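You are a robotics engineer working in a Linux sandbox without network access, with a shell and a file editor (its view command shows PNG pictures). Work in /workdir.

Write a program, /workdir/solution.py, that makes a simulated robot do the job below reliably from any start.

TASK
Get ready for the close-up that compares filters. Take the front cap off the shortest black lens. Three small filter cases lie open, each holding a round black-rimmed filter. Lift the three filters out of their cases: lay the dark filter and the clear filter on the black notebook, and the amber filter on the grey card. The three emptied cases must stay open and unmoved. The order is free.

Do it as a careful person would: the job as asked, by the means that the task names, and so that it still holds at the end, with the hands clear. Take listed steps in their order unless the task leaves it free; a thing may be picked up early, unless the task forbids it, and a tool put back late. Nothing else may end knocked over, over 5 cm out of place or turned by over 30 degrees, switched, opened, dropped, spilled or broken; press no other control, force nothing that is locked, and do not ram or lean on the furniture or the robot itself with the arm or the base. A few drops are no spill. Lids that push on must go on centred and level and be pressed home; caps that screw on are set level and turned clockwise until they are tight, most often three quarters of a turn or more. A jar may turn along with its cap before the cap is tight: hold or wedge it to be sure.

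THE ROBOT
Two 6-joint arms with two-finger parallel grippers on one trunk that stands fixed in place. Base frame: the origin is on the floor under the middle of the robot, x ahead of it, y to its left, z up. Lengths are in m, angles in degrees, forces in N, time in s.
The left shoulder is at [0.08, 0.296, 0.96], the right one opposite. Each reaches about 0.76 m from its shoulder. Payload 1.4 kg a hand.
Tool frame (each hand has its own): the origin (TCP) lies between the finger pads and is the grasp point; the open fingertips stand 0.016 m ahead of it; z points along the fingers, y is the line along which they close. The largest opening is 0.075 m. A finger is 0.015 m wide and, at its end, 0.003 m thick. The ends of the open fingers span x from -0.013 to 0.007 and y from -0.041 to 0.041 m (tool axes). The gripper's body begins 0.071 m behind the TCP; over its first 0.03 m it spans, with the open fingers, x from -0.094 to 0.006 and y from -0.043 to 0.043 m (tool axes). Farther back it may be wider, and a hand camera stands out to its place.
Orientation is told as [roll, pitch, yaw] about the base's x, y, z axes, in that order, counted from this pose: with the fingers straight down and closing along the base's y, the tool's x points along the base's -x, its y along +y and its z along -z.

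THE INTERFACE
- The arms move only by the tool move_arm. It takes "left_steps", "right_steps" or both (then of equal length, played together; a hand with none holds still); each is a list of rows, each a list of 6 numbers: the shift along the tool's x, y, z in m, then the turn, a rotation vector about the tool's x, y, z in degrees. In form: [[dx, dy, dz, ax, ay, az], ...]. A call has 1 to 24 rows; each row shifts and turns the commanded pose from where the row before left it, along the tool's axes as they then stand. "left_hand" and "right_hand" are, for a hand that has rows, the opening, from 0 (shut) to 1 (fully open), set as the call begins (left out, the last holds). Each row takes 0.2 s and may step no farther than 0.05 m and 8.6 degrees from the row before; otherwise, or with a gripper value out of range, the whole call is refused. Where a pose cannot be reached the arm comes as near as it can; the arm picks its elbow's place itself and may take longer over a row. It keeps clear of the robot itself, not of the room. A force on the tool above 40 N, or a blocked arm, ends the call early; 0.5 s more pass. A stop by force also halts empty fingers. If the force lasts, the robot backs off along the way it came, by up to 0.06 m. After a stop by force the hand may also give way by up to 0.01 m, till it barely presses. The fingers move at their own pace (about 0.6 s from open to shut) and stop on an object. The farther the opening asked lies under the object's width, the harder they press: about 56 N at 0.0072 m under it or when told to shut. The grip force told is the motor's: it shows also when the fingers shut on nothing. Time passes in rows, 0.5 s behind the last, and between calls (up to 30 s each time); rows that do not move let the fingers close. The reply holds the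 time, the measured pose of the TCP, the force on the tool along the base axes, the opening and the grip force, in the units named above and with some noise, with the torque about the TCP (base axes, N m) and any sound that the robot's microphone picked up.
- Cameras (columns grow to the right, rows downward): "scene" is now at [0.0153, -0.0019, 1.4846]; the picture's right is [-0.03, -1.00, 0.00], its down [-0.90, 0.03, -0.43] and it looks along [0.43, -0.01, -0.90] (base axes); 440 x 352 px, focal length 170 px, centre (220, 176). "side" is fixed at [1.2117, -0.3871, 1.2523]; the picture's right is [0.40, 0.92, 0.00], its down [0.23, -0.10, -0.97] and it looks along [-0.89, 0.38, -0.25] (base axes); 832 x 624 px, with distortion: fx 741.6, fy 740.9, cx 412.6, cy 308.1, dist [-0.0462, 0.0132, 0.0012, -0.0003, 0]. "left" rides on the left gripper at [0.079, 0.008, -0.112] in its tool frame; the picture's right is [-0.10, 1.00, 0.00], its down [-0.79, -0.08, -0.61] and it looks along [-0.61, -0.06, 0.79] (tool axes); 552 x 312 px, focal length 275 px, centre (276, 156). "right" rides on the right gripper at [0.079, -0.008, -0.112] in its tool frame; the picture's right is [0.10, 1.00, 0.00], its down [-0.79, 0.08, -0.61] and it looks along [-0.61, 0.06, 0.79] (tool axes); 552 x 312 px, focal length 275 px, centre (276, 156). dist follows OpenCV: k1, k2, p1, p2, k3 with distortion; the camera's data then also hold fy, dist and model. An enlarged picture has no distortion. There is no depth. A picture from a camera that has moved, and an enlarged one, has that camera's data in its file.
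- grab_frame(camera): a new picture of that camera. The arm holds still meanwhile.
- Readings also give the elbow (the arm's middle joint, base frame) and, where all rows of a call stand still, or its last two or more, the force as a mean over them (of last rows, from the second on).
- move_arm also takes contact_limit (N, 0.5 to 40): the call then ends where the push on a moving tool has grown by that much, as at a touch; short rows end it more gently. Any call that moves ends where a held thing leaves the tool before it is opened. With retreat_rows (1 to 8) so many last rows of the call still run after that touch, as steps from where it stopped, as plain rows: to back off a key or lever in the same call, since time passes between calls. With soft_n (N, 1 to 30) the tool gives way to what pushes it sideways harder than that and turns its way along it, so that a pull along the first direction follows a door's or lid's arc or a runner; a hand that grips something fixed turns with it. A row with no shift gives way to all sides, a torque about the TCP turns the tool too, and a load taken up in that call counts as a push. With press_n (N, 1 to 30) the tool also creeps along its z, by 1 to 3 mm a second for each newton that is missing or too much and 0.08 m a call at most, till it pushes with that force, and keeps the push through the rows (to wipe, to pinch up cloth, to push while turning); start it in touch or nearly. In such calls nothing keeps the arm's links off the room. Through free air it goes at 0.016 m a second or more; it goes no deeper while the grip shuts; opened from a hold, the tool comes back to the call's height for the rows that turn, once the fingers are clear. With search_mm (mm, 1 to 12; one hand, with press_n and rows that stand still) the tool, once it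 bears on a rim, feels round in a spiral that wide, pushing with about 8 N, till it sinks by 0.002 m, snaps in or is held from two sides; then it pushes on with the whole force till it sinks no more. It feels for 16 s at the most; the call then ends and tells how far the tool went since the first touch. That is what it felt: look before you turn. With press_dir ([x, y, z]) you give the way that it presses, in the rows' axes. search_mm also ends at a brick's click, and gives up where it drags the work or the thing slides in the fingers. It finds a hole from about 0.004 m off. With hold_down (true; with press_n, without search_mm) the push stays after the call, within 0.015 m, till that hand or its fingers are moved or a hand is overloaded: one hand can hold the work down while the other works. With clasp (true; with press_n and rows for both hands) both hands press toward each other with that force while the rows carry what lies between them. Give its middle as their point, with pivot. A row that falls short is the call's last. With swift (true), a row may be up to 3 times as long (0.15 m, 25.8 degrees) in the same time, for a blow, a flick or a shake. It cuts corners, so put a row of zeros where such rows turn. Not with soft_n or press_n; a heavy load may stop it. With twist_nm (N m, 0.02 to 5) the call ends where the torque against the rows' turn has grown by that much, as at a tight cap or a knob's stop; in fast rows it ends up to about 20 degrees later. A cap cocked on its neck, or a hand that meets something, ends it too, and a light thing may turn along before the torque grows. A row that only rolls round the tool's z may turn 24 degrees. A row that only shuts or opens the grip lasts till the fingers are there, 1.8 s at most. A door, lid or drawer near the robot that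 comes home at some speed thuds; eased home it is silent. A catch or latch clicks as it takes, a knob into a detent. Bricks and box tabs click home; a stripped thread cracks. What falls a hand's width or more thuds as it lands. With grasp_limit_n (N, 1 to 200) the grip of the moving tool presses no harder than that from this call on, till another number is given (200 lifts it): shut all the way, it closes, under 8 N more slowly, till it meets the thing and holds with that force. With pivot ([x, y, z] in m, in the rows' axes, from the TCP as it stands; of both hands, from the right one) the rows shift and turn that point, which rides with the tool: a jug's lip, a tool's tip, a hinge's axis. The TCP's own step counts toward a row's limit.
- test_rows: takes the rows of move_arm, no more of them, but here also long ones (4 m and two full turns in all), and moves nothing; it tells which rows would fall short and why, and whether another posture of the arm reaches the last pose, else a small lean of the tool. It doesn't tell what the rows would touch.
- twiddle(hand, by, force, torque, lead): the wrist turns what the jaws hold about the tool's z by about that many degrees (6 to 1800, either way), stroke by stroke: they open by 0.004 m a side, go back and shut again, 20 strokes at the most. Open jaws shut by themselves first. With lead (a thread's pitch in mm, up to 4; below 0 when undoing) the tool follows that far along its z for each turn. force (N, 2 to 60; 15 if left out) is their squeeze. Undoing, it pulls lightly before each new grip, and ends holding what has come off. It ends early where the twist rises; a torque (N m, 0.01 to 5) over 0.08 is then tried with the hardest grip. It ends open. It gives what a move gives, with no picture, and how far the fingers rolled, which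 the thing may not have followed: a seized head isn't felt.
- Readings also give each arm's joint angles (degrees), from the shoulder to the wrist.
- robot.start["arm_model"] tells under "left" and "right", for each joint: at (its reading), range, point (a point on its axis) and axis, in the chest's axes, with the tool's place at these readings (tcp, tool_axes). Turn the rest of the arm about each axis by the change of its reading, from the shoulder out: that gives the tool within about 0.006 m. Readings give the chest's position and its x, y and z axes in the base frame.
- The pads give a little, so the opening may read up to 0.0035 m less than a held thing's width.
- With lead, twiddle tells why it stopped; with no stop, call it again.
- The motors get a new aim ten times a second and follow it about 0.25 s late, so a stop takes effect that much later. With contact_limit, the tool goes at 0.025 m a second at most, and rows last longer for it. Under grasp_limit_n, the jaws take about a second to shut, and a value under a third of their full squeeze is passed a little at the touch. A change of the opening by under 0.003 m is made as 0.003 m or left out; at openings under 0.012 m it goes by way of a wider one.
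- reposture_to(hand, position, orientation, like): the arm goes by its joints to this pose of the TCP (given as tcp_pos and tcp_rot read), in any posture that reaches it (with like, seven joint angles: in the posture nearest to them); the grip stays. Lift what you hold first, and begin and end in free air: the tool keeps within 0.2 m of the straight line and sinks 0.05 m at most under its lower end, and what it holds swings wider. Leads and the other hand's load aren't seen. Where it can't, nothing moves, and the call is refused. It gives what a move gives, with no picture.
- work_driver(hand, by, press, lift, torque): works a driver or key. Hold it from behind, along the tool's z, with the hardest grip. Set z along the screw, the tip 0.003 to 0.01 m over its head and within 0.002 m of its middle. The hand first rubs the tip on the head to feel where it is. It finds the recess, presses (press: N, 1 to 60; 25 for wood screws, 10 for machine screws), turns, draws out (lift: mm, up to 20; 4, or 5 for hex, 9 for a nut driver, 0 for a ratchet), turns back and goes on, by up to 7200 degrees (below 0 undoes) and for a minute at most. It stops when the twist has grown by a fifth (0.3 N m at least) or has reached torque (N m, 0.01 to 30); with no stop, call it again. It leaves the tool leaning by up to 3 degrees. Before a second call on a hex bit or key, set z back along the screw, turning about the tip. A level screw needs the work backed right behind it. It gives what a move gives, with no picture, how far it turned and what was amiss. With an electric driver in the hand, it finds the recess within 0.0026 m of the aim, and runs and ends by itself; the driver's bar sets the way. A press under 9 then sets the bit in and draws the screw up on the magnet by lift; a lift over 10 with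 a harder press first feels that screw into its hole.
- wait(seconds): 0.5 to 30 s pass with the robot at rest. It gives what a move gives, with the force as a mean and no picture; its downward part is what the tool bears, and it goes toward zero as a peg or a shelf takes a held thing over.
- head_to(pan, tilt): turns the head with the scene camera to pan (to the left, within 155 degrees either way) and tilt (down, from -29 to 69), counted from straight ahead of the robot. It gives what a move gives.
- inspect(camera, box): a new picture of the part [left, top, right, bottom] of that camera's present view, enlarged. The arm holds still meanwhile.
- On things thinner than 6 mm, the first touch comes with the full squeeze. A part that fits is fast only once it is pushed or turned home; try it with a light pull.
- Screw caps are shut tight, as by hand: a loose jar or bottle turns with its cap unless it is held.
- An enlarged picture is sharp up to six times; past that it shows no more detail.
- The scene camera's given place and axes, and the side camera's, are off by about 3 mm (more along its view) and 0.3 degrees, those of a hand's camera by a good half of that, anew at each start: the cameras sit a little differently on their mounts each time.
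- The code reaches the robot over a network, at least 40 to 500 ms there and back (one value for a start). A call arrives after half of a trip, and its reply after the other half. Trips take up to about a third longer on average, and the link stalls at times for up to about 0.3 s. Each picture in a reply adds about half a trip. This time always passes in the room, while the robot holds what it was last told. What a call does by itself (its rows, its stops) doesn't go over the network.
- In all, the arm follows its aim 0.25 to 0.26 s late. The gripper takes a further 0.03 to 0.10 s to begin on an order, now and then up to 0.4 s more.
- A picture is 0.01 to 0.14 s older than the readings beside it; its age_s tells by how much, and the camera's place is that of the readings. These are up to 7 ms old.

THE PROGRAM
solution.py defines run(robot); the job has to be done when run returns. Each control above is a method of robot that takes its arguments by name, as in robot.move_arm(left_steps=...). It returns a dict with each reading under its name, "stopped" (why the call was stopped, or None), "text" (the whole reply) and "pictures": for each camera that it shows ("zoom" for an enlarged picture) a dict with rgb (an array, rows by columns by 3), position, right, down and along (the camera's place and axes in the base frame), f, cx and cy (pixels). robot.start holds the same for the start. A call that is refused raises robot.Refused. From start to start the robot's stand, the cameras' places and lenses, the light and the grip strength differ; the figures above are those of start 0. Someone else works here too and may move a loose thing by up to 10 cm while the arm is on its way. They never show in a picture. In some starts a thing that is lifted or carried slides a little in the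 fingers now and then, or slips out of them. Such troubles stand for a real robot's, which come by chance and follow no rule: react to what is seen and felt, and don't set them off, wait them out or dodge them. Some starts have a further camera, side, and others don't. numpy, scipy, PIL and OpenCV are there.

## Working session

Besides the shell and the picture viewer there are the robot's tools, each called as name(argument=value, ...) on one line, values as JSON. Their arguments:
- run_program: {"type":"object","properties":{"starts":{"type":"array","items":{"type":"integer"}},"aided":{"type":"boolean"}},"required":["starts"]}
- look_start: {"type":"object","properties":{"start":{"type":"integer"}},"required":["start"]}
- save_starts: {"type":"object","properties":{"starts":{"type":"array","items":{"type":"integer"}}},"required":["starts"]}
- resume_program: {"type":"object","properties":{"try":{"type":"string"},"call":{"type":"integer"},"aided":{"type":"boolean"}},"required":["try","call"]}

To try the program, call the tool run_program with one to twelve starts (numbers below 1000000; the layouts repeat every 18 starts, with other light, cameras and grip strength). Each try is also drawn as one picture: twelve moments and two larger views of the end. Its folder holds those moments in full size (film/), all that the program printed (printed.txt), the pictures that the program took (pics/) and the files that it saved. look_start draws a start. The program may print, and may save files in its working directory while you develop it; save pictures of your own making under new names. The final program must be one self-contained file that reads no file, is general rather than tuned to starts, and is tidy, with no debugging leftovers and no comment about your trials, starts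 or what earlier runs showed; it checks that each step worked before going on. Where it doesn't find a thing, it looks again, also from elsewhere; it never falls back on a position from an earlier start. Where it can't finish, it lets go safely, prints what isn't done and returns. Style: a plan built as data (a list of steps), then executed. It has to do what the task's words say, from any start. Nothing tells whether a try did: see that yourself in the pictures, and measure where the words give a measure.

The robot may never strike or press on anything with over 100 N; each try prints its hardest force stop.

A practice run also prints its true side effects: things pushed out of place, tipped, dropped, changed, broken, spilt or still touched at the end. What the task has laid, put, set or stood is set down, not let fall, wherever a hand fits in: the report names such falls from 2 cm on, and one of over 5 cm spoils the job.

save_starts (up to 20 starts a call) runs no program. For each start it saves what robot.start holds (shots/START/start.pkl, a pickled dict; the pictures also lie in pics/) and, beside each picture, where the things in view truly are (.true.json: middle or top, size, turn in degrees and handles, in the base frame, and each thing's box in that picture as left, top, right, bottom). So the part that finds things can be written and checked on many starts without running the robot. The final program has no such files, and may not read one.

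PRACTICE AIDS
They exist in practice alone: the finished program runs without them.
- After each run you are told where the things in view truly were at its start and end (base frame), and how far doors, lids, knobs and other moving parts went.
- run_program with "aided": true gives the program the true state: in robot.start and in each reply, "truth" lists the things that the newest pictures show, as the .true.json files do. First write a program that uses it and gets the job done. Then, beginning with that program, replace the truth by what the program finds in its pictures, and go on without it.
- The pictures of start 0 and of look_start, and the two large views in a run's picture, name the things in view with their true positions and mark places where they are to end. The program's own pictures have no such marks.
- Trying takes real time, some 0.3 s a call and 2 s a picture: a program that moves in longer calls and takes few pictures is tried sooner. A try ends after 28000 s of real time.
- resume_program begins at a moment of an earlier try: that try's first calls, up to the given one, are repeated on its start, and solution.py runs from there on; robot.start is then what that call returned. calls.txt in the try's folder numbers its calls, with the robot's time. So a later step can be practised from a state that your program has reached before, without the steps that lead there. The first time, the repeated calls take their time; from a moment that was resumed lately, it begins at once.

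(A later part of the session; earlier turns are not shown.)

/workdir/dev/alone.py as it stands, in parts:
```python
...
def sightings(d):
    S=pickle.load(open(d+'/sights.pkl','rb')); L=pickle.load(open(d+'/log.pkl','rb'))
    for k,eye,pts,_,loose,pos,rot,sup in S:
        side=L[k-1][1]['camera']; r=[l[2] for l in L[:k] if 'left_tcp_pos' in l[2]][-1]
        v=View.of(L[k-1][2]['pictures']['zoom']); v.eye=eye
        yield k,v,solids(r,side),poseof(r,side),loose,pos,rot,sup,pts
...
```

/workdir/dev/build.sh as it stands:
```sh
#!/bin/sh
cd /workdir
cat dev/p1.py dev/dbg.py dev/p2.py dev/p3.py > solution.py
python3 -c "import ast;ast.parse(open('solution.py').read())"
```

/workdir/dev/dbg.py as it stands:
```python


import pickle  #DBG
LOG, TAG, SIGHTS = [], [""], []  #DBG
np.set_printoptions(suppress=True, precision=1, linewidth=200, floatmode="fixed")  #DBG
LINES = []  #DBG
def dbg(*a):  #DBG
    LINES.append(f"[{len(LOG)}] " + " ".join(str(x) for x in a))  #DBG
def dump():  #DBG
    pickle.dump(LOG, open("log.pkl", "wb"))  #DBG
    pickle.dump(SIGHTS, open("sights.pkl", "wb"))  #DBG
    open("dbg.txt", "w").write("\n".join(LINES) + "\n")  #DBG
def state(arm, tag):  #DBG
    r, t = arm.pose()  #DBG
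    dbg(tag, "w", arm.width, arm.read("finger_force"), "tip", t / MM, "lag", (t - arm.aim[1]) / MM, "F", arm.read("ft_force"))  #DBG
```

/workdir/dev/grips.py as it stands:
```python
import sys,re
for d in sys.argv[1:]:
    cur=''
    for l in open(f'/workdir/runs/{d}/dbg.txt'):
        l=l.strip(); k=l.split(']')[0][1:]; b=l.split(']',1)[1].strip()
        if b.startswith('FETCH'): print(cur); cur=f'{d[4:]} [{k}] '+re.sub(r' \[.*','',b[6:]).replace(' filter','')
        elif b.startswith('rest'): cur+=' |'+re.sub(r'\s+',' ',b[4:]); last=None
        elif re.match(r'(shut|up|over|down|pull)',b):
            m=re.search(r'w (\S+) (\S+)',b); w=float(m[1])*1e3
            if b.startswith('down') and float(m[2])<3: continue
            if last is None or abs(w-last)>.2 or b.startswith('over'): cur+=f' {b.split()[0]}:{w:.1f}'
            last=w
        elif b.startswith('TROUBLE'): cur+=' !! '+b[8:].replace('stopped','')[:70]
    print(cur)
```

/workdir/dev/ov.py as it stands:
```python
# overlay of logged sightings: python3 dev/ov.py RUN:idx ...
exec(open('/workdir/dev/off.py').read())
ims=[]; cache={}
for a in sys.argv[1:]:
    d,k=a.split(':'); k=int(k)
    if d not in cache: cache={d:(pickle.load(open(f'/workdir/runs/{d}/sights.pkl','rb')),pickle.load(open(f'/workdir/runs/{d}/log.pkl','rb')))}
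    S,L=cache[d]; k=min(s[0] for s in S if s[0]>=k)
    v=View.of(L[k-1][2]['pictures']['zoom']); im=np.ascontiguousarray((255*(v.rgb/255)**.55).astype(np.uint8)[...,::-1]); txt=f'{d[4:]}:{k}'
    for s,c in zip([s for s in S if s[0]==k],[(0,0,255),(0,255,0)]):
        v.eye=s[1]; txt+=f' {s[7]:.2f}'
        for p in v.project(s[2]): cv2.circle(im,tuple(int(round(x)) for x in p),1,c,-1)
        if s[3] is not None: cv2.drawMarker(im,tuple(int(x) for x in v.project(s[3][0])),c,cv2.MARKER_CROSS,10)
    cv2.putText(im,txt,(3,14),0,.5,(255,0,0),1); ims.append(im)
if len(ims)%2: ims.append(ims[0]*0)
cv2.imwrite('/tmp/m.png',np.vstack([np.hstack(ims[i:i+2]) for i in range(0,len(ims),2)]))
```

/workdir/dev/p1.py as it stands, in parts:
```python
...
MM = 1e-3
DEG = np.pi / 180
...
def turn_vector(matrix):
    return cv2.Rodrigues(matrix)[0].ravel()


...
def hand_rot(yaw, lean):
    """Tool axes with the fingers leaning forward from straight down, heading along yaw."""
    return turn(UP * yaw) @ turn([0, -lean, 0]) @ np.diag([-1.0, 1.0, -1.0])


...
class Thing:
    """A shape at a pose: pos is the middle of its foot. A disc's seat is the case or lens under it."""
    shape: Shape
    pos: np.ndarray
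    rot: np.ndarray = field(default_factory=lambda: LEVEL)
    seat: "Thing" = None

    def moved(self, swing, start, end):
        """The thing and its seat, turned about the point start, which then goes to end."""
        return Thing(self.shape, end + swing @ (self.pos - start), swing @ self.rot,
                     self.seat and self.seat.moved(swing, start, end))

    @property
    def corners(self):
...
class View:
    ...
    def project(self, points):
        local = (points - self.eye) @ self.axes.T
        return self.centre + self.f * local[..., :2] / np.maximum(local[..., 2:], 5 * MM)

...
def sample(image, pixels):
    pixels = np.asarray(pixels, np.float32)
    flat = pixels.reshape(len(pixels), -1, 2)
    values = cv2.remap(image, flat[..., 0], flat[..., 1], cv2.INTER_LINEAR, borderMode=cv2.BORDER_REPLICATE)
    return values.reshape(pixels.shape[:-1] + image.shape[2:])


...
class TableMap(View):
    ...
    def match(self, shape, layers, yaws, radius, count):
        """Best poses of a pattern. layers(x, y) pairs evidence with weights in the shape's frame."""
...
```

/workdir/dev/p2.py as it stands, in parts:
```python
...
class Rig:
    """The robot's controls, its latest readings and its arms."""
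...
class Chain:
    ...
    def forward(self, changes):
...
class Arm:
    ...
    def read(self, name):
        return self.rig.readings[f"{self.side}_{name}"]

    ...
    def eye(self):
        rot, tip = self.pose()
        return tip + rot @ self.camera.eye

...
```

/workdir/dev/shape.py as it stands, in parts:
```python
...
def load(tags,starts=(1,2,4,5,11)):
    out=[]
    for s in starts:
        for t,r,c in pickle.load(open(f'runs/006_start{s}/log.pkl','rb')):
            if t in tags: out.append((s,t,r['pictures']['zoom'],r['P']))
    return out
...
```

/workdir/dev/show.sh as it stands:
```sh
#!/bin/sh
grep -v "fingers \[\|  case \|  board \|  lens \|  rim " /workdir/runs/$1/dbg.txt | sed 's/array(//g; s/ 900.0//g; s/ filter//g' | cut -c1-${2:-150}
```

```bash
cd /workdir; cat dev/off.py; cat dev/oor.py; python - <<'E'
import pickle,numpy as np
np.set_printoptions(suppress=True,precision=3)
s=pickle.load(open('shots/0/start.pkl','rb'))
m=s['arm_model']['left']
for k,v in m.items(): print(k,np.array(v))
L=pickle.load(open('runs/028_start5/log.pkl','rb'))
for i in (110,114,146,150,154,166,170,185,245): 
    r=L[i][2]
    if 'left_joint angles' in r: print(i,r['left_joint angles'],r['right_joint angles'])
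E
```

```text
import pickle,time,sys
exec(open('/workdir/solution.py').read())
def tiles(d):
    L=pickle.load(open(d+'/log.pkl','rb')); out=[];cur=[]
    for c,a,r,t in L:
        if c=='inspect' and a['camera']=='scene': cur.append(View.of(r['pictures']['zoom']))
        elif cur: out.append(cur); cur=[]
    if cur: out.append(cur)
    return out
class Rb: start=pickle.load(open('/workdir/shots/0/start.pkl','rb'))
# where "out of reach" came: pose, joints and text
import sys,pickle,re
for d in sys.argv[1:]:
    L=pickle.load(open(f'/workdir/runs/{d}/log.pkl','rb'))
    for i,(c,a,r,t) in enumerate(L):
        if 'out of reach' in r.get('text',''):
            s='left' if 'left_steps' in a else 'right'
            print(d,i,s,len(a[s+'_steps']),r[s+'_tcp_pos'],r[s+'_tcp_rot'],r[s+'_joint angles'],[l[:230] for l in r['text'].split('\n') if 'reach' in l])
at [ 10.99   7.57   0.   118.61  53.39  90.43  11.08]
range [[-148.  173.]
 [ -88.  118.]
 [   0.    0.]
 [   2.  175.]
 [ -88.   88.]
 [   2.  178.]
 [-118.  118.]]
point [[ 0.06   0.3   -0.041]
 [ 0.08   0.296  0.   ]
 [ 0.08   0.296  0.   ]
 [ 0.114  0.289  0.262]
 [ 0.343  0.245  0.166]
 [ 0.382  0.237  0.092]
 [ 0.344  0.245  0.056]]
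axis [[ 0.     0.    -1.   ]
 [ 0.191  0.982  0.   ]
 [ 0.     0.     0.   ]
 [ 0.191  0.982  0.   ]
 [ 0.191  0.982  0.   ]
 [ 0.982 -0.191  0.008]
 [-0.009 -0.006  1.   ]]
slides [False False False False False False False]
tcp [ 0.301  0.246 -0.075]
tool_axes [[-1.    -0.002 -0.009]
 [-0.002  1.     0.006]
 [ 0.009  0.006 -1.   ]]
110 [-47.8, -3.4, 0.0, 97.5, 65.6, 88.5, -3.1] [6.5, 46.2, 0.0, 51.7, 62.9, 73.6, -34.1]
114 [-47.8, -3.4, 0.0, 97.5, 65.6, 88.5, -3.1] [6.4, 45.4, 0.0, 54.8, 60.1, 73.6, -34.1]
146 [0.3, 42.2, 0.0, 60.9, 56.7, 66.8, -39.0] [-47.9, -2.5, 0.0, 96.8, 65.8, 89.1, -2.7]
150 [0.1, 42.2, 0.0, 61.3, 56.3, 67.2, -38.9] [-47.9, -2.5, 0.0, 96.8, 65.8, 89.1, -2.7]
166 [-0.1, 44.1, 0.0, 57.8, 58.6, 66.8, -38.8] [-48.0, -2.5, 0.0, 96.7, 65.8, 89.1, -2.7]
170 [0.0, 43.6, 0.0, 58.7, 57.4, 67.0, -39.0] [-48.0, -2.5, 0.0, 96.7, 65.8, 89.1, -2.7]
185 [-0.1, 45.4, 0.0, 55.5, 59.5, 66.3, -38.9] [-47.9, -2.5, 0.0, 96.7, 65.8, 89.1, -2.7]
245 [0.9, 47.3, 0.0, 50.5, 60.7, 67.9, -38.5] [-47.9, -2.6, 0.0, 96.8, 65.8, 89.1, -2.6]
```

```bash
cd /workdir; python dev/grips.py 028_start0 028_start2 028_start4 028_start5 | cut -c1-260; cat > dev/ls.py <<'E'
# list the loose-disc sightings of runs
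import sys,pickle,numpy as np,re
np.set_printoptions(suppress=True,precision=1,linewidth=200,floatmode='fixed')
for d in sys.argv[1:]:
    S=pickle.load(open(f'/workdir/runs/{d}/sights.pkl','rb'))
    F=[(int(m[1]),m[2]) for l in open(f'/workdir/runs/{d}/dbg.txt') if (m:=re.match(r'\[(\d+)\] FETCH (\w+)',l))]
    out={}
    for s in S:
        if s[4]:
            f=[x for x in F if x[0]<=s[0]][-1]; out.setdefault(f,[]).append(s)
    for f,ss in out.items():
        if f[1]!='front' or ss[0][5][2]<.95: print(d,f,[s[0] for s in ss][:12],ss[0][5]*1e3,[round(s[7],2) for s in ss][:8])
E
python dev/ls.py 027_start1 027_start2 028_start0 028_start2 028_start4 028_start5
```

```text
start0 [9] front cap right 55 87 | [ 2.2 -0.4 -1.4 -1.3] shut:59.2 over:59.2
start0 [87] amber right 20 -45 | [ 0.8 -0.8 -0.5 0.0] shut:59.2 over:59.2
start0 [123] clear left 24 -44 | [-0.8 0.7 0.8 -0.0] shut:58.9 over:59.2
start0 [159] dark left 16 48 | [-0.7 -0.9 -0.7 0.0] shut:62.3 | [ 0.2 -0.6 -0.6 0.5] shut:61.8 | [-0.6 0.5 0.4 -0.1] shut:58.9 !! the left arm :  in row 13 (left hand): the held thing left the tool; t
start0 [216] dark left 12 -1 | [-0.9 -1.4 0.6 0.7] shut:59.2 !! the left arm :  in row 10 (left hand): the held thing left the tool; t
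start0 [239] dark left 16 45 | [-1.8 0.4 -0.1 0.4] shut:57.4 | [-2.8 1.0 1.6 -0.7] shut:57.7 !! the left arm :  in row 15 (left hand): the held thing left the tool; t

start2 [9] front cap right 55 84 | [ 0.4 -1.5 -2.2 -0.5] | [ 0.8 -1.4 -1.4 -1.0] | [ 0.7 1.2 -1.4 -1.5] shut:59.2 over:59.2
start2 [114] amber right 24 45 | [-2.5 3.5 1.2 -0.9] !! the hand camera does not find it where it was
start2 [157] amber right 24 45 !! the hand camera does not find it where it was
start2 [172] amber right 24 45 !! the hand camera does not find it where it was
start2 [187] amber right 24 45 !! the hand camera does not find it where it was
start2 [202] clear left 32 -44 | [-0.3 2.1 -0.2 0.4] shut:59.2 over:59.2
start2 [238] dark left 24 47 | [-1.0 0.5 0.1 -0.5] shut:58.9 over:58.9
start2 [273] amber right 24 45 !! the hand does not settle by it
start2 [298] amber right 44 42 | [ 0.9 -1.7 0.1 0.2] shut:58.6 over:58.6

start4 [9] front cap right 55 81 | [ 0.3 -0.7 -1.9 -0.6] shut:59.3 over:59.3
start4 [82] amber right 16 -46 | [-0.8 -1.1 0.1 -0.0] shut:59.3 over:59.3
start4 [122] clear left 28 -46 | [1.1 0.6 0.3 1.2] shut:58.5 !! the left arm :  in row 10 (left hand): the held thing left the tool; t
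start4 [154] clear left 28 -63 !! the hand camera does not find it where it was
start4 [169] clear left 28 -63 !! the hand camera does not find it where it was
start4 [182] clear left 28 -63 !! the hand camera does not find it where it was
start4 [197] dark left 16 -44 | [-1.4 1.1 1.0 -0.1] shut:59.7 over:59.7
start4 [236] clear left 28 -63 | [ 1.6 1.4 11.2 -0.2] | [-1.6 -1.4 11.5 0.9] | [ 1.0 -1.5 10.4 0.6] | [-2.2 0.6 8.0 0.3] !! the fingers do not close on its rim
start4 [304] clear left 28 -63 | [-1.2 -0.5 12.3 -0.1] | [ 0.5 -0.7 13.0 0.6] | [ 0.5 -1.8 12.7 0.4] | [ 0.3 1.7 13.2 0.4] !! the fingers do not close on its rim
start4 [378] clear left 28 -49 | [ 0.6 -1.7 1.4 0.8] shut:59.7 over:59.7

start5 [9] front cap right 55 81 | [ 1.0 -1.6 -1.5 -0.6] | [ 1.3 -0.7 -1.4 -0.5] shut:59.3 over:59.3
start5 [100] amber right 24 44 | [-0.8 0.8 0.4 -0.3] shut:58.8 over:59.3
start5 [138] clear left 32 -44 | [ 0.9 2.2 -0.2 0.6] shut:62.1 | [ 0.8 3.3 -0.1 0.8] | [-2.9 2.7 -0.9 0.9] | [ 1.7 -0.5 3.5 1.9] !! the fingers do not close on its rim
start5 [229] clear left 32 -45 | [0.9 5.6 1.4 1.1] | [0.7 1.9 0.3 0.5] shut:62.1 | [0.1 1.5 0.0 0.7] shut:61.9 !! the hand camera does not find it where it was
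start5 [318] clear left 32 -40 !! the hand does not settle by it
start5 [343] clear left 32 -40 | [ 2.6 2.8 -0.5 0.9] | [-1.5 -0.7 -0.9 0.4] shut:58.3 !! the left arm :  in row 16 (left hand): the held thing left the tool; t
start5 [397] dark left 24 47 | [ 3.1 -0.0 -2.8 -1.2] shut:58.1 !! the left arm :  in row 21 (left hand): the held thing left the tool; t
start5 [426] dark left 20 -17 | [-0.8 -2.0 9.1 0.1] | [ 0.3 -0.1 10.0 0.0] | [-2.1 -0.7 9.2 -0.1] | [ 0.7 1.1 9.5 -0.1] !! the fingers do not close on its rim
start5 [490] dark left 20 -17 !! the hand does not settle by it
start5 [515] dark left 20 -17 | [-1.2 -0.8 9.6 -0.6] | [-1.2 -1.0 9.6 -0.2] | [ 1.1 -0.9 9.9 -0.0] | [-1.5 -0.1 8.6 -0.6] !! the fingers do not close on its rim
start5 [581] dark left 20 -18 | [-0.8 -1.1 9.5 -0.2] | [-1.5 -0.3 9.2 -0.1] | [ 1.3 -0.6 9.6 0.1] | [-1.4 -0.6 9.0 0.0] !! the fingers do not close on its rim
start5 [647] dark left 20 -18 | [-0.1 -2.4 9.6 0.0] | [-0.2 1.5 9.3 0.1] | [-1.4 -1.0 8.7 -0.4] | [-0.6 -0.9 8.6 -0.3] !! the fingers do not close on its rim
start5 [713] dark left 20 -18 | [-2.8 -1.9 9.8 0.4] | [ 2.0 1.7 9.2 -0.3] | [-0.4 -1.5 9.8 -0.5] | [-0.5 -0.6 8.9 -0.1] !! the fingers do not close on its rim
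start5 [777] dark left 20 -18 | [ 0.1 -0.0 9.3 -0.5] | [-0.8 0.1 9.9 -0.2] | [ 0.1 -1.6 10.3 -0.1] | [-1.0 -0.7 9.5 -0.0] !! the fingers do not close on its rimTraceback (most recent call last):
  File "/workdir/dev/ls.py", line 5, in <module>
    S=pickle.load(open(f'/workdir/runs/{d}/sights.pkl','rb'))
EOFError: Ran out of input
```

```bash
cd /workdir; python dev/ls.py 028_start0 028_start2 028_start4 028_start5; python dev/ov.py 028_start5:430 028_start5:434 028_start5:440 028_start4:158 028_start4:240 028_start4:248
```

```text
028_start0 (216, 'dark') [219, 222, 224, 228] [499.0 285.6 908.7] [0.87, 0.81, 0.8, 0.81]
028_start0 (239, 'dark') [242, 245, 247, 251, 257, 260, 262, 264, 266, 268, 270, 274] [482.4 214.3 907.8] [0.64, 0.63, 0.65, 0.71, 0.91, 0.8, 0.68, 0.88]
028_start2 (157, 'amber') [160] [ 559.8 -220.8  894.4] [0.72]
028_start2 (172, 'amber') [175] [ 559.9 -220.6  894.9] [0.72]
028_start2 (187, 'amber') [190] [ 559.8 -220.4  894.3] [0.68]
028_start2 (273, 'amber') [276] [ 559.7 -221.1  894.6] [0.67]
028_start2 (298, 'amber') [301] [ 551.1 -204.3  892.0] [0.71]
028_start4 (154, 'clear') [157, 160, 162] [516.8 153.6 901.9] [0.39, 0.36, 0.32]
028_start4 (169, 'clear') [172, 175] [516.2 153.2 901.7] [0.35, 0.31]
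028_start4 (182, 'clear') [185, 188, 190] [515.4 153.0 901.9] [0.37, 0.35, 0.34]
028_start4 (236, 'clear') [239, 242, 244, 246, 251, 255, 258, 260, 265, 269, 272, 274] [514.1 136.4 902.2] [0.5, 0.53, 0.51, 0.47, 0.52, 0.55, 0.51, 0.52]
028_start4 (304, 'clear') [307, 310, 312, 314, 319, 323, 326, 328, 333, 337, 340, 342] [513.0 135.8 901.8] [0.54, 0.53, 0.54, 0.49, 0.51, 0.53, 0.53, 0.49]
028_start4 (378, 'clear') [381, 384, 386, 390] [512.7 139.1 913.9] [0.79, 0.82, 0.88, 0.82]
028_start5 (229, 'clear') [232] [573.5 254.6 899.2] [0.68]
028_start5 (318, 'clear') [321] [592.5 252.3 896.5] [0.65]
028_start5 (343, 'clear') [346] [593.7 251.6 896.1] [0.65]
028_start5 (426, 'dark') [429, 432, 434, 439, 443, 446, 448, 453, 457, 460, 465, 469] [520.6 148.5 892.4] [0.71, 0.75, 0.76, 0.78, 0.73, 0.78, 0.77, 0.78]
028_start5 (490, 'dark') [493, 496, 498, 500, 502, 504, 506, 508] [523.8 145.9 887.7] [0.79, 0.5, 0.5, 0.45, 0.45, 0.41, 0.75, 0.78]
028_start5 (515, 'dark') [518, 521, 523, 528, 532, 535, 537, 542, 546, 549, 551, 556] [523.2 147.5 891.0] [0.75, 0.77, 0.74, 0.79, 0.76, 0.76, 0.75, 0.75]
028_start5 (581, 'dark') [584, 587, 589, 594, 598, 601, 603, 608, 612, 615, 617, 619] [521.1 144.2 889.3] [0.73, 0.77, 0.76, 0.77, 0.68, 0.76, 0.77, 0.77]
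028_start5 (647, 'dark') [650, 653, 655, 660, 664, 667, 669, 674, 678, 681, 683, 688] [517.9 144.1 892.9] [0.72, 0.75, 0.78, 0.79, 0.76, 0.75, 0.78, 0.77]
028_start5 (713, 'dark') [716, 719, 721, 726, 730, 733, 735, 740, 744, 747, 752, 756] [518.5 142.1 890.4] [0.77, 0.79, 0.77, 0.82, 0.75, 0.75, 0.76, 0.79]
028_start5 (777, 'dark') [780, 783, 785, 790, 794, 797, 802, 806, 809, 811, 816, 820] [519.9 141.1 887.6] [0.73, 0.75, 0.76, 0.79, 0.76, 0.77, 0.76, 0.75]
```

View /tmp/m.png

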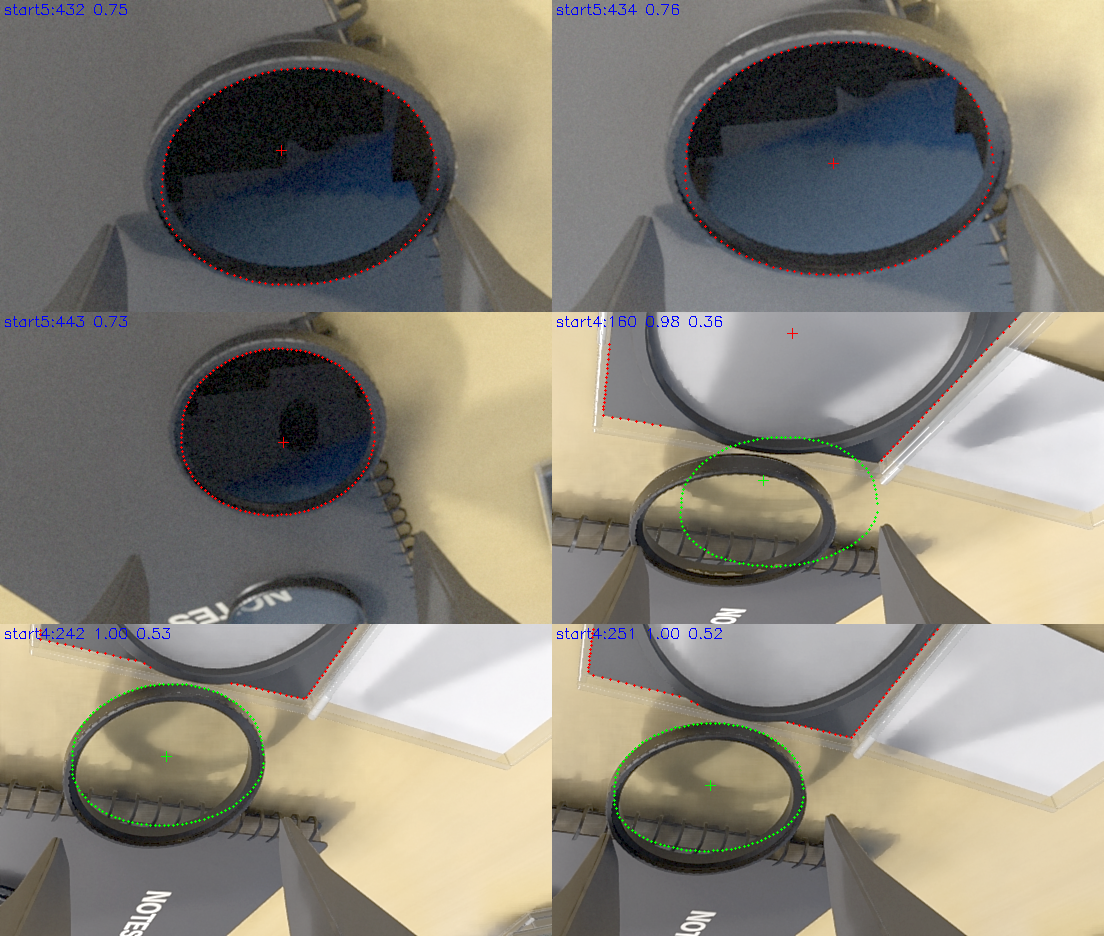

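```bash
cd /workdir; cat dev/raw.py; python dev/raw.py 028_start0:93 028_start0:129 028_start0:165 028_start0:222 028_start0:245 028_start4:384
```

```text
# raw zooms of sightings: RUN:k ...
import pickle,sys,cv2,numpy as np
ims=[]
for a in sys.argv[1:]:
    d,k=a.split(':'); L=pickle.load(open('/workdir/runs/'+d+'/log.pkl','rb')); im=np.asarray(L[int(k)-1][2]['pictures']['zoom']['rgb'])
    im=np.ascontiguousarray((255*(im/255)**.55).astype(np.uint8)[...,::-1]); cv2.putText(im,a,(3,14),0,.5,(255,0,0),1); ims.append(im)
if len(ims)%2: ims.append(ims[0]*0)
cv2.imwrite('/tmp/m.png',np.vstack([np.hstack(ims[i:i+2]) for i in range(0,len(ims),2)]))
```

View /tmp/m.png

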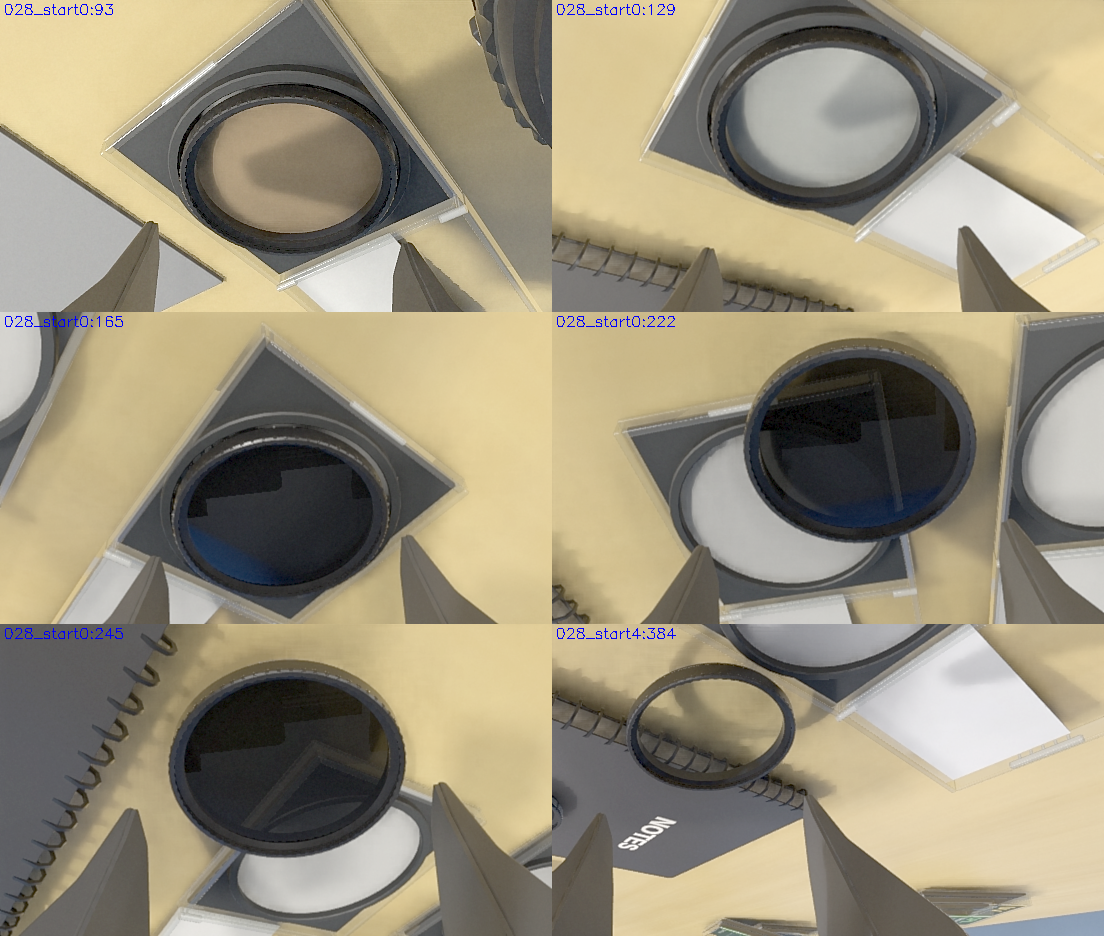

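```bash
cd /workdir; cat > /tmp/cal.py <<'E'
__name__='x'
exec(open('/workdir/dev/alone.py').read())
import re
rs=np.arange(24,33,.2); zs=np.arange(0,12.1,.3)
H={}
for d in ['028_start0','028_start2','028_start4','026_start0','026_start2','026_start4','026_start5','025_start1','025_start3','025_start6']:
    F=[(int(m[1]),m[2]) for l in open(f'/workdir/runs/{d}/dbg.txt') if (m:=re.match(r'\[(\d+)\] FETCH (\w+)',l))]
    try: S=list(sightings('/workdir/runs/'+d))
    except Exception as e: print(d,e); continue
    ks=[s[0] for s in S]
    for k,v,hid,(R,tip),loose,pos,rot,sup,pts in S:
        if loose or sup<0.9 or pts[:,2].max()-pos[2]>0.03 or ks.count(k)>1: continue
        name=[x for x in F if x[0]<=k][-1][1]
        im=cv2.GaussianBlur(np.log(v.rgb.sum(2)+20),(0,0),.7); g=np.dstack([cv2.Sobel(im,cv2.CV_32F,*o) for o in ((1,0),(0,1))])
        e=(v.eye-pos)@rot; a0=np.arctan2(e[1],e[0])
        for half,a in (('near',a0+np.linspace(-1.5,1.5,60)),('far',a0+np.pi+np.linspace(-1.5,1.5,60))):
            P=MM*np.stack(np.broadcast_arrays(rs[None,:,None]*np.cos(a),rs[None,:,None]*np.sin(a),zs[:,None,None]),-1)
            px=v.project(P@rot.T+pos); t=np.gradient(px,axis=2); n=np.stack([t[...,1],-t[...,0]],-1); n/=np.linalg.norm(n,axis=-1,keepdims=True)
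            n*=np.sign(((px-v.project(pos+rot[:,2]*8*MM))*n).sum(-1).mean())
            H.setdefault((name,half),[]).append((sample(g,px.reshape(len(zs),-1,2)).reshape(px.shape)*n).sum(-1).mean(-1))
ims=[]
for k in sorted(H):
    h=np.mean(H[k],0); print(k,len(H[k]))
    for s in (1,-1):
        hh=s*h; m=cv2.dilate(hh,np.ones((7,7)))==hh
        print('  ',s,[(round(rs[j],1),round(zs[i],1),round(float(hh[i,j]),2)) for i,j in np.argwhere(m&(hh>.3*abs(h).max()))])
E
python /tmp/cal.py | sed 's/np.float64//g'
```

```text
Traceback (most recent call last):
  File "/tmp/cal.py", line 2, in <module>
    exec(open('/workdir/dev/alone.py').read())
    ~~~~^^^^^^^^^^^^^^^^^^^^^^^^^^^^^^^^^^^^^^
  File "<string>", line 1, in <module>
  File "<string>", line 2, in <module>
  File "<string>", line 136, in <module>
AttributeError: 'NoneType' object has no attribute '__dict__'. Did you mean: '__dir__'?
```

```bash
cd /workdir; sed -i 's/seat: "Thing" = None/seat: object = None/' dev/p1.py; dev/build.sh; sed -i 1d /tmp/cal.py; python /tmp/cal.py | sed 's/np.float64//g'
```

```text
Traceback (most recent call last):
  File "/tmp/cal.py", line 12, in <module>
    name=[x for x in F if x[0]<=k][-1][1]
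         ~~~~~~~~~~~~~~~~~~~~~~~~~^^^^
IndexError: list index out of range
```

```bash
cd /workdir; grep -c FETCH runs/02[4-8]*/dbg.txt; sed -i "s/name=\[x for x in F if x\[0\]<=k\]\[-1\]\[1\]/name=([x for x in F if x[0]<=k] or [(0,'?')])[-1][1]/" /tmp/cal.py;  python /tmp/cal.py | sed 's/np.float64//g'
```

```text
runs/024_start0/dbg.txt:0
runs/024_start2/dbg.txt:0
runs/024_start4/dbg.txt:0
runs/024_start5/dbg.txt:0
runs/025_start1/dbg.txt:0
runs/025_start3/dbg.txt:0
runs/025_start6/dbg.txt:0
runs/026_start0/dbg.txt:0
runs/026_start2/dbg.txt:0
runs/026_start4/dbg.txt:0
runs/026_start5/dbg.txt:0
runs/028_start0/dbg.txt:6
runs/028_start2/dbg.txt:9
runs/028_start4/dbg.txt:10
runs/028_start5/dbg.txt:14
('?', 'far') 74
   1 [((32.8), (8.1), 1.8), ((28.4), (11.4), 2.02)]
   -1 [((26.6), (3.6), 1.65), ((27.8), (5.7), 0.67)]
('?', 'near') 74
   1 [((32.8), (0.0), 0.44), ((29.8), (3.9), 1.01), ((32.2), (3.9), 0.81), ((32.0), (6.9), 1.25), ((29.2), (9.3), 0.84)]
   -1 [((24.2), (2.7), 0.56), ((27.2), (5.7), 0.44), ((27.2), (8.1), 0.88), ((30.8), (9.9), 1.41)]
('amber', 'far') 26
   1 [((32.4), (8.4), 2.0), ((30.6), (9.9), 2.07), ((29.2), (11.1), 2.04)]
   -1 [((26.6), (3.6), 2.5)]
('amber', 'near') 26
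   1 [((32.6), (0.3), 0.41), ((32.4), (4.2), 0.83), ((29.8), (4.5), 0.87), ((32.2), (7.5), 1.12), ((29.6), (9.9), 0.68)]
   -1 [((24.0), (2.7), 0.91), ((31.2), (5.1), 0.59), ((26.6), (7.5), 1.36), ((31.0), (10.2), 1.12), ((30.6), (12.0), 0.42)]
('clear', 'far') 4
   1 [((32.6), (8.1), 2.1), ((30.4), (9.9), 2.32), ((28.6), (11.1), 2.47)]
   -1 [((27.0), (3.3), 2.24), ((27.2), (7.2), 1.76)]
('clear', 'near') 4
   1 [((29.8), (3.3), 1.32), ((32.2), (3.6), 0.78), ((32.2), (6.3), 1.35)]
   -1 [((24.0), (0.6), 0.82), ((24.6), (3.0), 0.98), ((31.0), (3.9), 0.54), ((29.0), (6.0), 0.65), ((27.2), (7.5), 1.77), ((31.2), (9.9), 1.27)]
('dark', 'far') 18
   1 [((26.6), (7.8), 1.1), ((32.8), (7.8), 1.73), ((28.8), (11.1), 2.03)]
   -1 []
('dark', 'near') 18
   1 [((29.8), (3.6), 0.97), ((32.4), (3.6), 0.82), ((26.6), (6.9), 1.49), ((32.0), (6.9), 1.06), ((29.2), (10.5), 1.09)]
   -1 [((31.0), (10.2), 1.41)]
```

```bash
cd /workdir; dev/show.sh 028_start2 130 | awk -F'[][]' '$2>=114 && $2<=176' | grep -v down | cut -c1-110; dev/show.sh 028_start5 130 | awk -F'[][]' '$2>=296 && $2<=340' | grep -v down| cut -c1-110
```

```text
[114] SURVEY {'dark ': [559.1, 362.2]), 'clear': [558.7, 261.6]), 'amber': [ 558.1, -215.4]), 'front': ([505.1
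[114] FETCH amber right 24 45 [ 538.1 -336.4  902.0]
[117]   sight [ 560.2 -218.7  888.6] [-0.7  3.8  2.7] 0.95
[120]   sight [ 565.8 -219.1  894.4] [-0.7  3.8  2.8] 0.97
[120]  hover [-1.0  0.9 11.9 -1.2]
[122]   sight [ 569.8 -217.8  895.5] [-0.4  3.7  2.9] 0.91
[122]  hover [-3.5  2.2 -4.1 -0.1]
[123] SHORT 24 None
[124]   sight [ 558.5 -222.8  891.8] [-0.4  4.0  2.8] 0.96
[124]  hover [ 9.8 -5.1 18.9 -0.4]
[126]   sight [ 564.3 -220.1  897.3] [-1.6  2.2  2.3] 0.84
[126]  hover [-11.5   3.8  -5.7   2.8]
[128]   sight [ 566.6 -218.7  894.4] [-0.6  3.6  3.1] 0.92
[128]  hover [-1.0 -2.4 -5.8 -1.7]
[130]   sight [ 571.2 -219.1  897.9] [-0.5  3.2  2.9] 0.94
[130]  hover [ 0.2  2.8  2.6 -0.7]
[132]   sight [ 570.8 -220.0  893.1] [-0.7  4.6  2.8] 0.95
[132]  hover [ 0.1  0.8  4.3 -1.0]
[138]  rest [-2.5  3.5  1.2 -0.9]
[139]   sight [ 568.5 -219.1  894.1] [-0.4  3.9  3.3] 0.89
[143]   sight [ 571.3 -219.4  895.9] [-0.4  3.7  3.0] 0.95
[145] SHORT 8 None
[146]   sight [ 560.2 -223.4  889.7] [-0.6  4.5  2.9] 0.98
[146]  hover [ 7.5 -3.0 31.5 -1.4]
[148]   sight [ 570.3 -217.4  894.5] [-0.1  3.6  3.3] 0.89
[148]  hover [-15.1   1.4  -2.8   0.3]
[149] SHORT 14 None
[150]   sight [ 583.8 -217.7  894.4] [-0.3  3.3  9.3] 0.45
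[150] TROUBLE the hand camera does not find it where it was
[157] SURVEY {'dark ': [558.4, 361.9]), 'clear': [558.8, 261.7]), 'amber': ([ 557.1, -214.4,  906.3]), [0.0, 0
[157] FETCH amber right 24 45 [ 538.1 -336.4  902.0]
[160]   sight [ 562.3 -219.0  887.9] [-0.8  3.7  2.9] 0.97
[160]   sight [ 559.8 -220.8  894.4] [-3.2  5.6  2.9] 0.72
[160]   astray 0.738914458742599
[163]   sight [ 570.2 -218.6  895.2] [-0.6  3.9  3.2] 0.96
[163]  hover [-2.0  1.9  7.6 -1.0]
[164] SHORT 14 None
[165]   sight [ 579.0 -219.1  901.1] [-1.1  3.8  7.4] 0.47
[165] TROUBLE the hand camera does not find it where it was
[172] SURVEY {'dark ': [559.0, 362.2]), 'clear': [558.8, 261.7]), 'amber': ([ 557.1, -212.4,  906.3]), [0.0, 0
[172] FETCH amber right 24 45 [ 538.1 -336.4  902.0]
[175]   sight [ 562.4 -218.8  888.5] [-0.8  3.9  3.0] 0.99
[175]   sight [ 559.9 -220.6  894.9] [-3.2  5.6  2.5] 0.72
[175]   astray 0.6891459319686932
[300]   sight [596.7 248.6 890.2] [-0.6  3.7  7.2] 0.84
[303]   sight [599.6 248.5 893.2] [-0.4  3.6  7.2] 0.89
[303]  hover [-0.9  1.2  8.9  0.1]
[305]   sight [606.8 248.3 898.8] [-0.9  2.3  7.2] 0.83
[305]  hover [-2.4 -2.7  0.1  0.2]
[307]   sight [603.6 252.9 899.3] [-1.3  3.3  6.8] 0.78
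[307]  hover [ 5.2 -1.9 -2.1  0.7]
[309]   sight [614.7 249.5 905.2] [-0.8  1.4  7.2] 0.89
[309]  hover [-7.3 -6.0  0.1 -0.9]
[310] SHORT 16 None
[311]   sight [611.3 246.1 909.0] [-1.4  1.9  9.3] 0.47
[311] TROUBLE the hand camera does not find it where it was
[318] SURVEY {'dark ': [566.9, 363.4]), 'clear': ([596.4, 257.7, 906.3]), [0.0, 0.0]), 'S'), 'amber': ([ 545.1
[318] FETCH clear left 32 -40 [590.3  96.9 913.0]
[321]   sight [596.1 248.6 889.9] [-3.3  3.1  5.3] 0.82
[321]   sight [592.5 252.3 896.5] [-0.6  6.0  0.9] 0.65
[321]   astray 0.25165604437981615
[324]   sight [597.4 252.3 891.7] [-2.3  4.8  5.8] 0.88
[324]  hover [ 3.8 -6.2 20.8  1.4]
[326]   sight [601.2 255.2 893.9] [-1.3  4.1  5.9] 0.77
[326]  hover [ 1.1 -3.9 -5.8 -1.5]
[328]   sight [600.0 255.5 895.4] [-0.7  3.3  6.6] 0.8
[328]  hover [-2.2 -0.9 -7.4 -1.6]
[330]   sight [602.9 249.0 891.1] [-0.9  3.6  6.0] 0.86
[330]  hover [-4.7  5.3  9.2  0.9]
[332]   sight [600.3 253.9 893.5] [-1.6  4.1  5.5] 0.85
[332]  hover [ 5.7 -2.7 -2.1  1.0]
[334]   sight [603.8 253.2 893.5] [-1.9  4.5  6.1] 0.78
[334]  hover [-3.7 -4.5 -3.8  0.1]
[336]   sight [599.2 249.6 886.2] [-0.7  5.1  6.6] 0.87
[336]  hover [ 5.3  7.9 21.8  1.1]
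[336] TROUBLE the hand does not settle by it
```

```bash
cd /workdir; cat > /tmp/t.py <<'E'
exec(open('/workdir/dev/off.py').read())
rig=Rig(Rb)
def ik(ch,rot,tip):
    changes=np.zeros(6)
    for _ in range(40):
        r,t,J=ch.forward(changes); e=np.r_[tip-t,turn_vector(rot@r.T)]
        if np.linalg.norm(e)<5e-4: return (ch.angles+changes)/DEG
        s=np.linalg.solve(J.T@J+1e-5*np.eye(6),J.T@e); changes+=s*min(1,.4/abs(s).max())
    return np.full(6,np.nan)
for name,a,x,y,h in (('dark',0,.51,.36,47),('clear',0,.51,.26,-44),('amber',1,.51,-.22,44),('amber',1,.51,-.22,-44),('dark',0,.56,.36,47),('clear',0,.56,.26,-44),('amber',1,.56,-.22,44),('nb',0,.59,.1,-25)):
    print(name,x,h,end=': ')
    for lean in range(16,49,4):
        q=ik(rig.arms[a].chain,hand_rot(h*DEG,lean*DEG),np.array([x,y,.909])); q2=ik(rig.arms[a].chain,hand_rot(h*DEG,lean*DEG),np.array([x,y,.949]))
        print(f'{lean}: {q[2]:.0f},{q[3]:.0f}/{q2[2]:.0f},{q2[3]:.0f}',end='  ')
    print()
for d in ['028_start0','028_start2','028_start4','028_start5']:
    L=pickle.load(open(f'/workdir/runs/{d}/log.pkl','rb')); import re
    cur=None
    for l in open(f'/workdir/runs/{d}/dbg.txt'):
        if m:=re.match(r'\[(\d+)\] FETCH (\w+) \w+ (\w+) (\S+) (\S+)',l): side=m[3]; print('\n',d[4:],m[2],m[4],m[5],end=' '); n=0
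        elif (m:=re.match(r'\[(\d+)\]  hover \[(.*)\]',l)) and n<6:
            r=[x[2] for x in L[:int(m[1])] if 'time_s' in x[2] and 'left_tcp_pos' in x[2]][-1]; q=r[side+'_joint angles']; n+=1
            o=[float(v) for v in m[2].split()]
            print(f'e{q[3]:.0f}({o[0]:.0f},{o[1]:.0f},{o[2]:.0f})',end=' ')
            
E
python /tmp/t.py | awk '!/dark (20|28) -1[78]|clear 28 -63/' | cut -c1-220
```

```text
dark 0.51 47: 16: 65,64/54,74  20: 72,59/62,68  24: 77,53/68,62  28: 83,48/74,57  32: 88,43/80,51  36: 93,37/85,46  40: 97,32/90,41  44: 102,26/95,35  48: 106,21/100,29  
clear 0.51 -44: 16: 66,64/56,73  20: 72,58/63,67  24: 78,53/69,62  28: 84,47/75,56  32: 89,42/81,51  36: 93,37/86,46  40: 98,31/91,40  44: 103,26/96,35  48: 107,20/100,29  
amber 0.51 44: 16: 64,64/53,73  20: 71,57/61,67  24: 78,52/69,61  28: 83,46/75,55  32: 89,40/81,49  36: 94,34/87,43  40: 99,28/92,37  44: 104,22/97,31  48: 108,16/102,25  
amber 0.51 -44: 16: 61,69/50,79  20: 66,65/56,74  24: 71,60/61,70  28: 75,57/66,66  32: 79,53/71,62  36: 83,49/75,58  40: 87,45/79,54  44: 90,41/83,50  48: 94,37/87,45  
dark 0.56 47: 16: 32,79/nan,nan  20: 45,70/22,86  24: 55,62/41,73  28: 62,56/51,65  32: 69,49/60,59  36: 75,43/67,52  40: 81,37/73,46  44: 86,31/79,40  48: 91,25/85,33  
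clear 0.56 -44: 16: 34,78/nan,nan  20: 47,69/27,83  24: 56,61/43,72  28: 64,55/53,65  32: 70,49/61,58  36: 77,42/68,51  40: 82,36/74,45  44: 87,30/80,39  48: 92,24/86,32  
amber 0.56 44: 16: 30,79/nan,nan  20: 45,69/22,84  24: 55,60/41,72  28: 63,53/53,63  32: 71,47/61,56  36: 77,40/69,49  40: 83,34/75,42  44: 89,27/82,36  48: 94,20/87,29  
nb 0.59 -25: 16: nan,nan/nan,nan  20: nan,nan/nan,nan  24: nan,nan/nan,nan  28: 33,61/nan,nan  32: 50,49/34,61  36: 61,39/51,49  40: 70,30/62,39  44: 78,22/71,30  48: 85,14/79,22  

 start0 front 55 87 e74(-0,-1,1) e75(0,1,-1) e79(6,2,13) e79(3,-1,2) 
 start0 amber 20 -45 e61(3,-2,7) e63(2,-1,-3) 
 start0 clear 24 -44 e77(11,-2,18) e78(2,-2,1) e79(-1,-1,-3) 
 start0 dark 16 48 e63(-0,-0,1) e64(0,-1,1) e67(-3,-1,0) e67(-0,-0,0) 
 start0 dark 12 -1 e67(5,-3,18) e72(0,-2,-4) 
 start0 dark 16 45 e64(-3,-2,4) e66(0,0,-3) e70(-4,-3,2) e74(3,-1,-5) e69(-1,2,8) e73(3,-1,-8) 
 start2 front 55 84 e47(0,1,-1) e48(-0,0,-1) e42(-2,2,6) e48(-0,-3,-1) e47(0,-1,5) e44(0,-1,4) 
 start2 amber 24 45 e38(-1,1,12) e36(-4,2,-4) e17(10,-5,19) e43(-12,4,-6) e43(-1,-2,-6) e38(0,3,3) 
 start2 amber 24 45 e35(-2,2,8) 
 start2 amber 24 45 e35(-3,2,5) 
 start2 amber 24 45 e36(-3,1,8) 
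 start2 clear 32 -44 e64(6,-3,14) e66(2,-2,-0) e66(-0,0,-0) 
 start2 dark 24 47 e49(-1,0,-3) e53(1,1,-1) 
 start2 amber 24 45 e36(-4,-1,13) e19(-18,8,-13) e17(1,-3,14) e34(7,-18,26) e34(-14,4,-6) e31(-6,-1,-11) 
 start2 amber 44 42 e86(-4,4,5) e84(1,2,1) e84(-1,-1,-1) 
 start4 front 55 81 e81(2,7,6) e79(0,0,5) e79(-1,-2,-0) e80(-1,-0,-3) e83(7,-2,17) e83(5,-3,2) 
 start4 amber 16 -46 e50(3,1,6) e53(1,-2,-3) e53(-0,-1,-4) 
 start4 clear 28 -46 e77(4,-3,16) e79(3,-2,-0) e80(-1,-1,-8) e79(0,-0,1) 
 start4 dark 16 -44 e58(6,-2,10) e62(2,-3,-4) e62(-0,0,-2) 
 start4 clear 28 -49 e73(5,-4,16) e78(1,-2,-4) 
 start5 front 55 81 e58(7,-1,4) e63(3,3,-1) e62(1,0,2) e60(-0,0,4) e63(-0,-1,-4) e66(4,-6,11) 
 start5 amber 24 44 e50(-1,3,-4) e51(2,2,-0) e51(0,1,1) 
 start5 clear 32 -44 e63(-3,-4,21) e61(4,-2,-4) e61(1,-2,-4) e61(-0,-1,-3) e55(3,-1,16) e57(4,-2,-0) 
 start5 clear 32 -45 e56(-1,-8,18) e47(-1,1,5) e51(4,0,-10) e50(3,-0,-2) e54(1,-2,-6) e51(-9,3,10) 
 start5 clear 32 -40 e44(4,-6,21) e38(1,-4,-6) e38(-2,-1,-7) e40(-5,5,9) e39(6,-3,-2) e39(-4,-4,-4) 
 start5 clear 32 -40 e42(6,-6,20) e38(2,-4,-3) e40(-2,-1,-6) e38(-5,5,8) e40(6,1,-3) e39(2,-3,-2) 
 start5 dark 24 47 e40(-5,4,-5) e37(-0,3,4) e38(2,-1,3) 
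```

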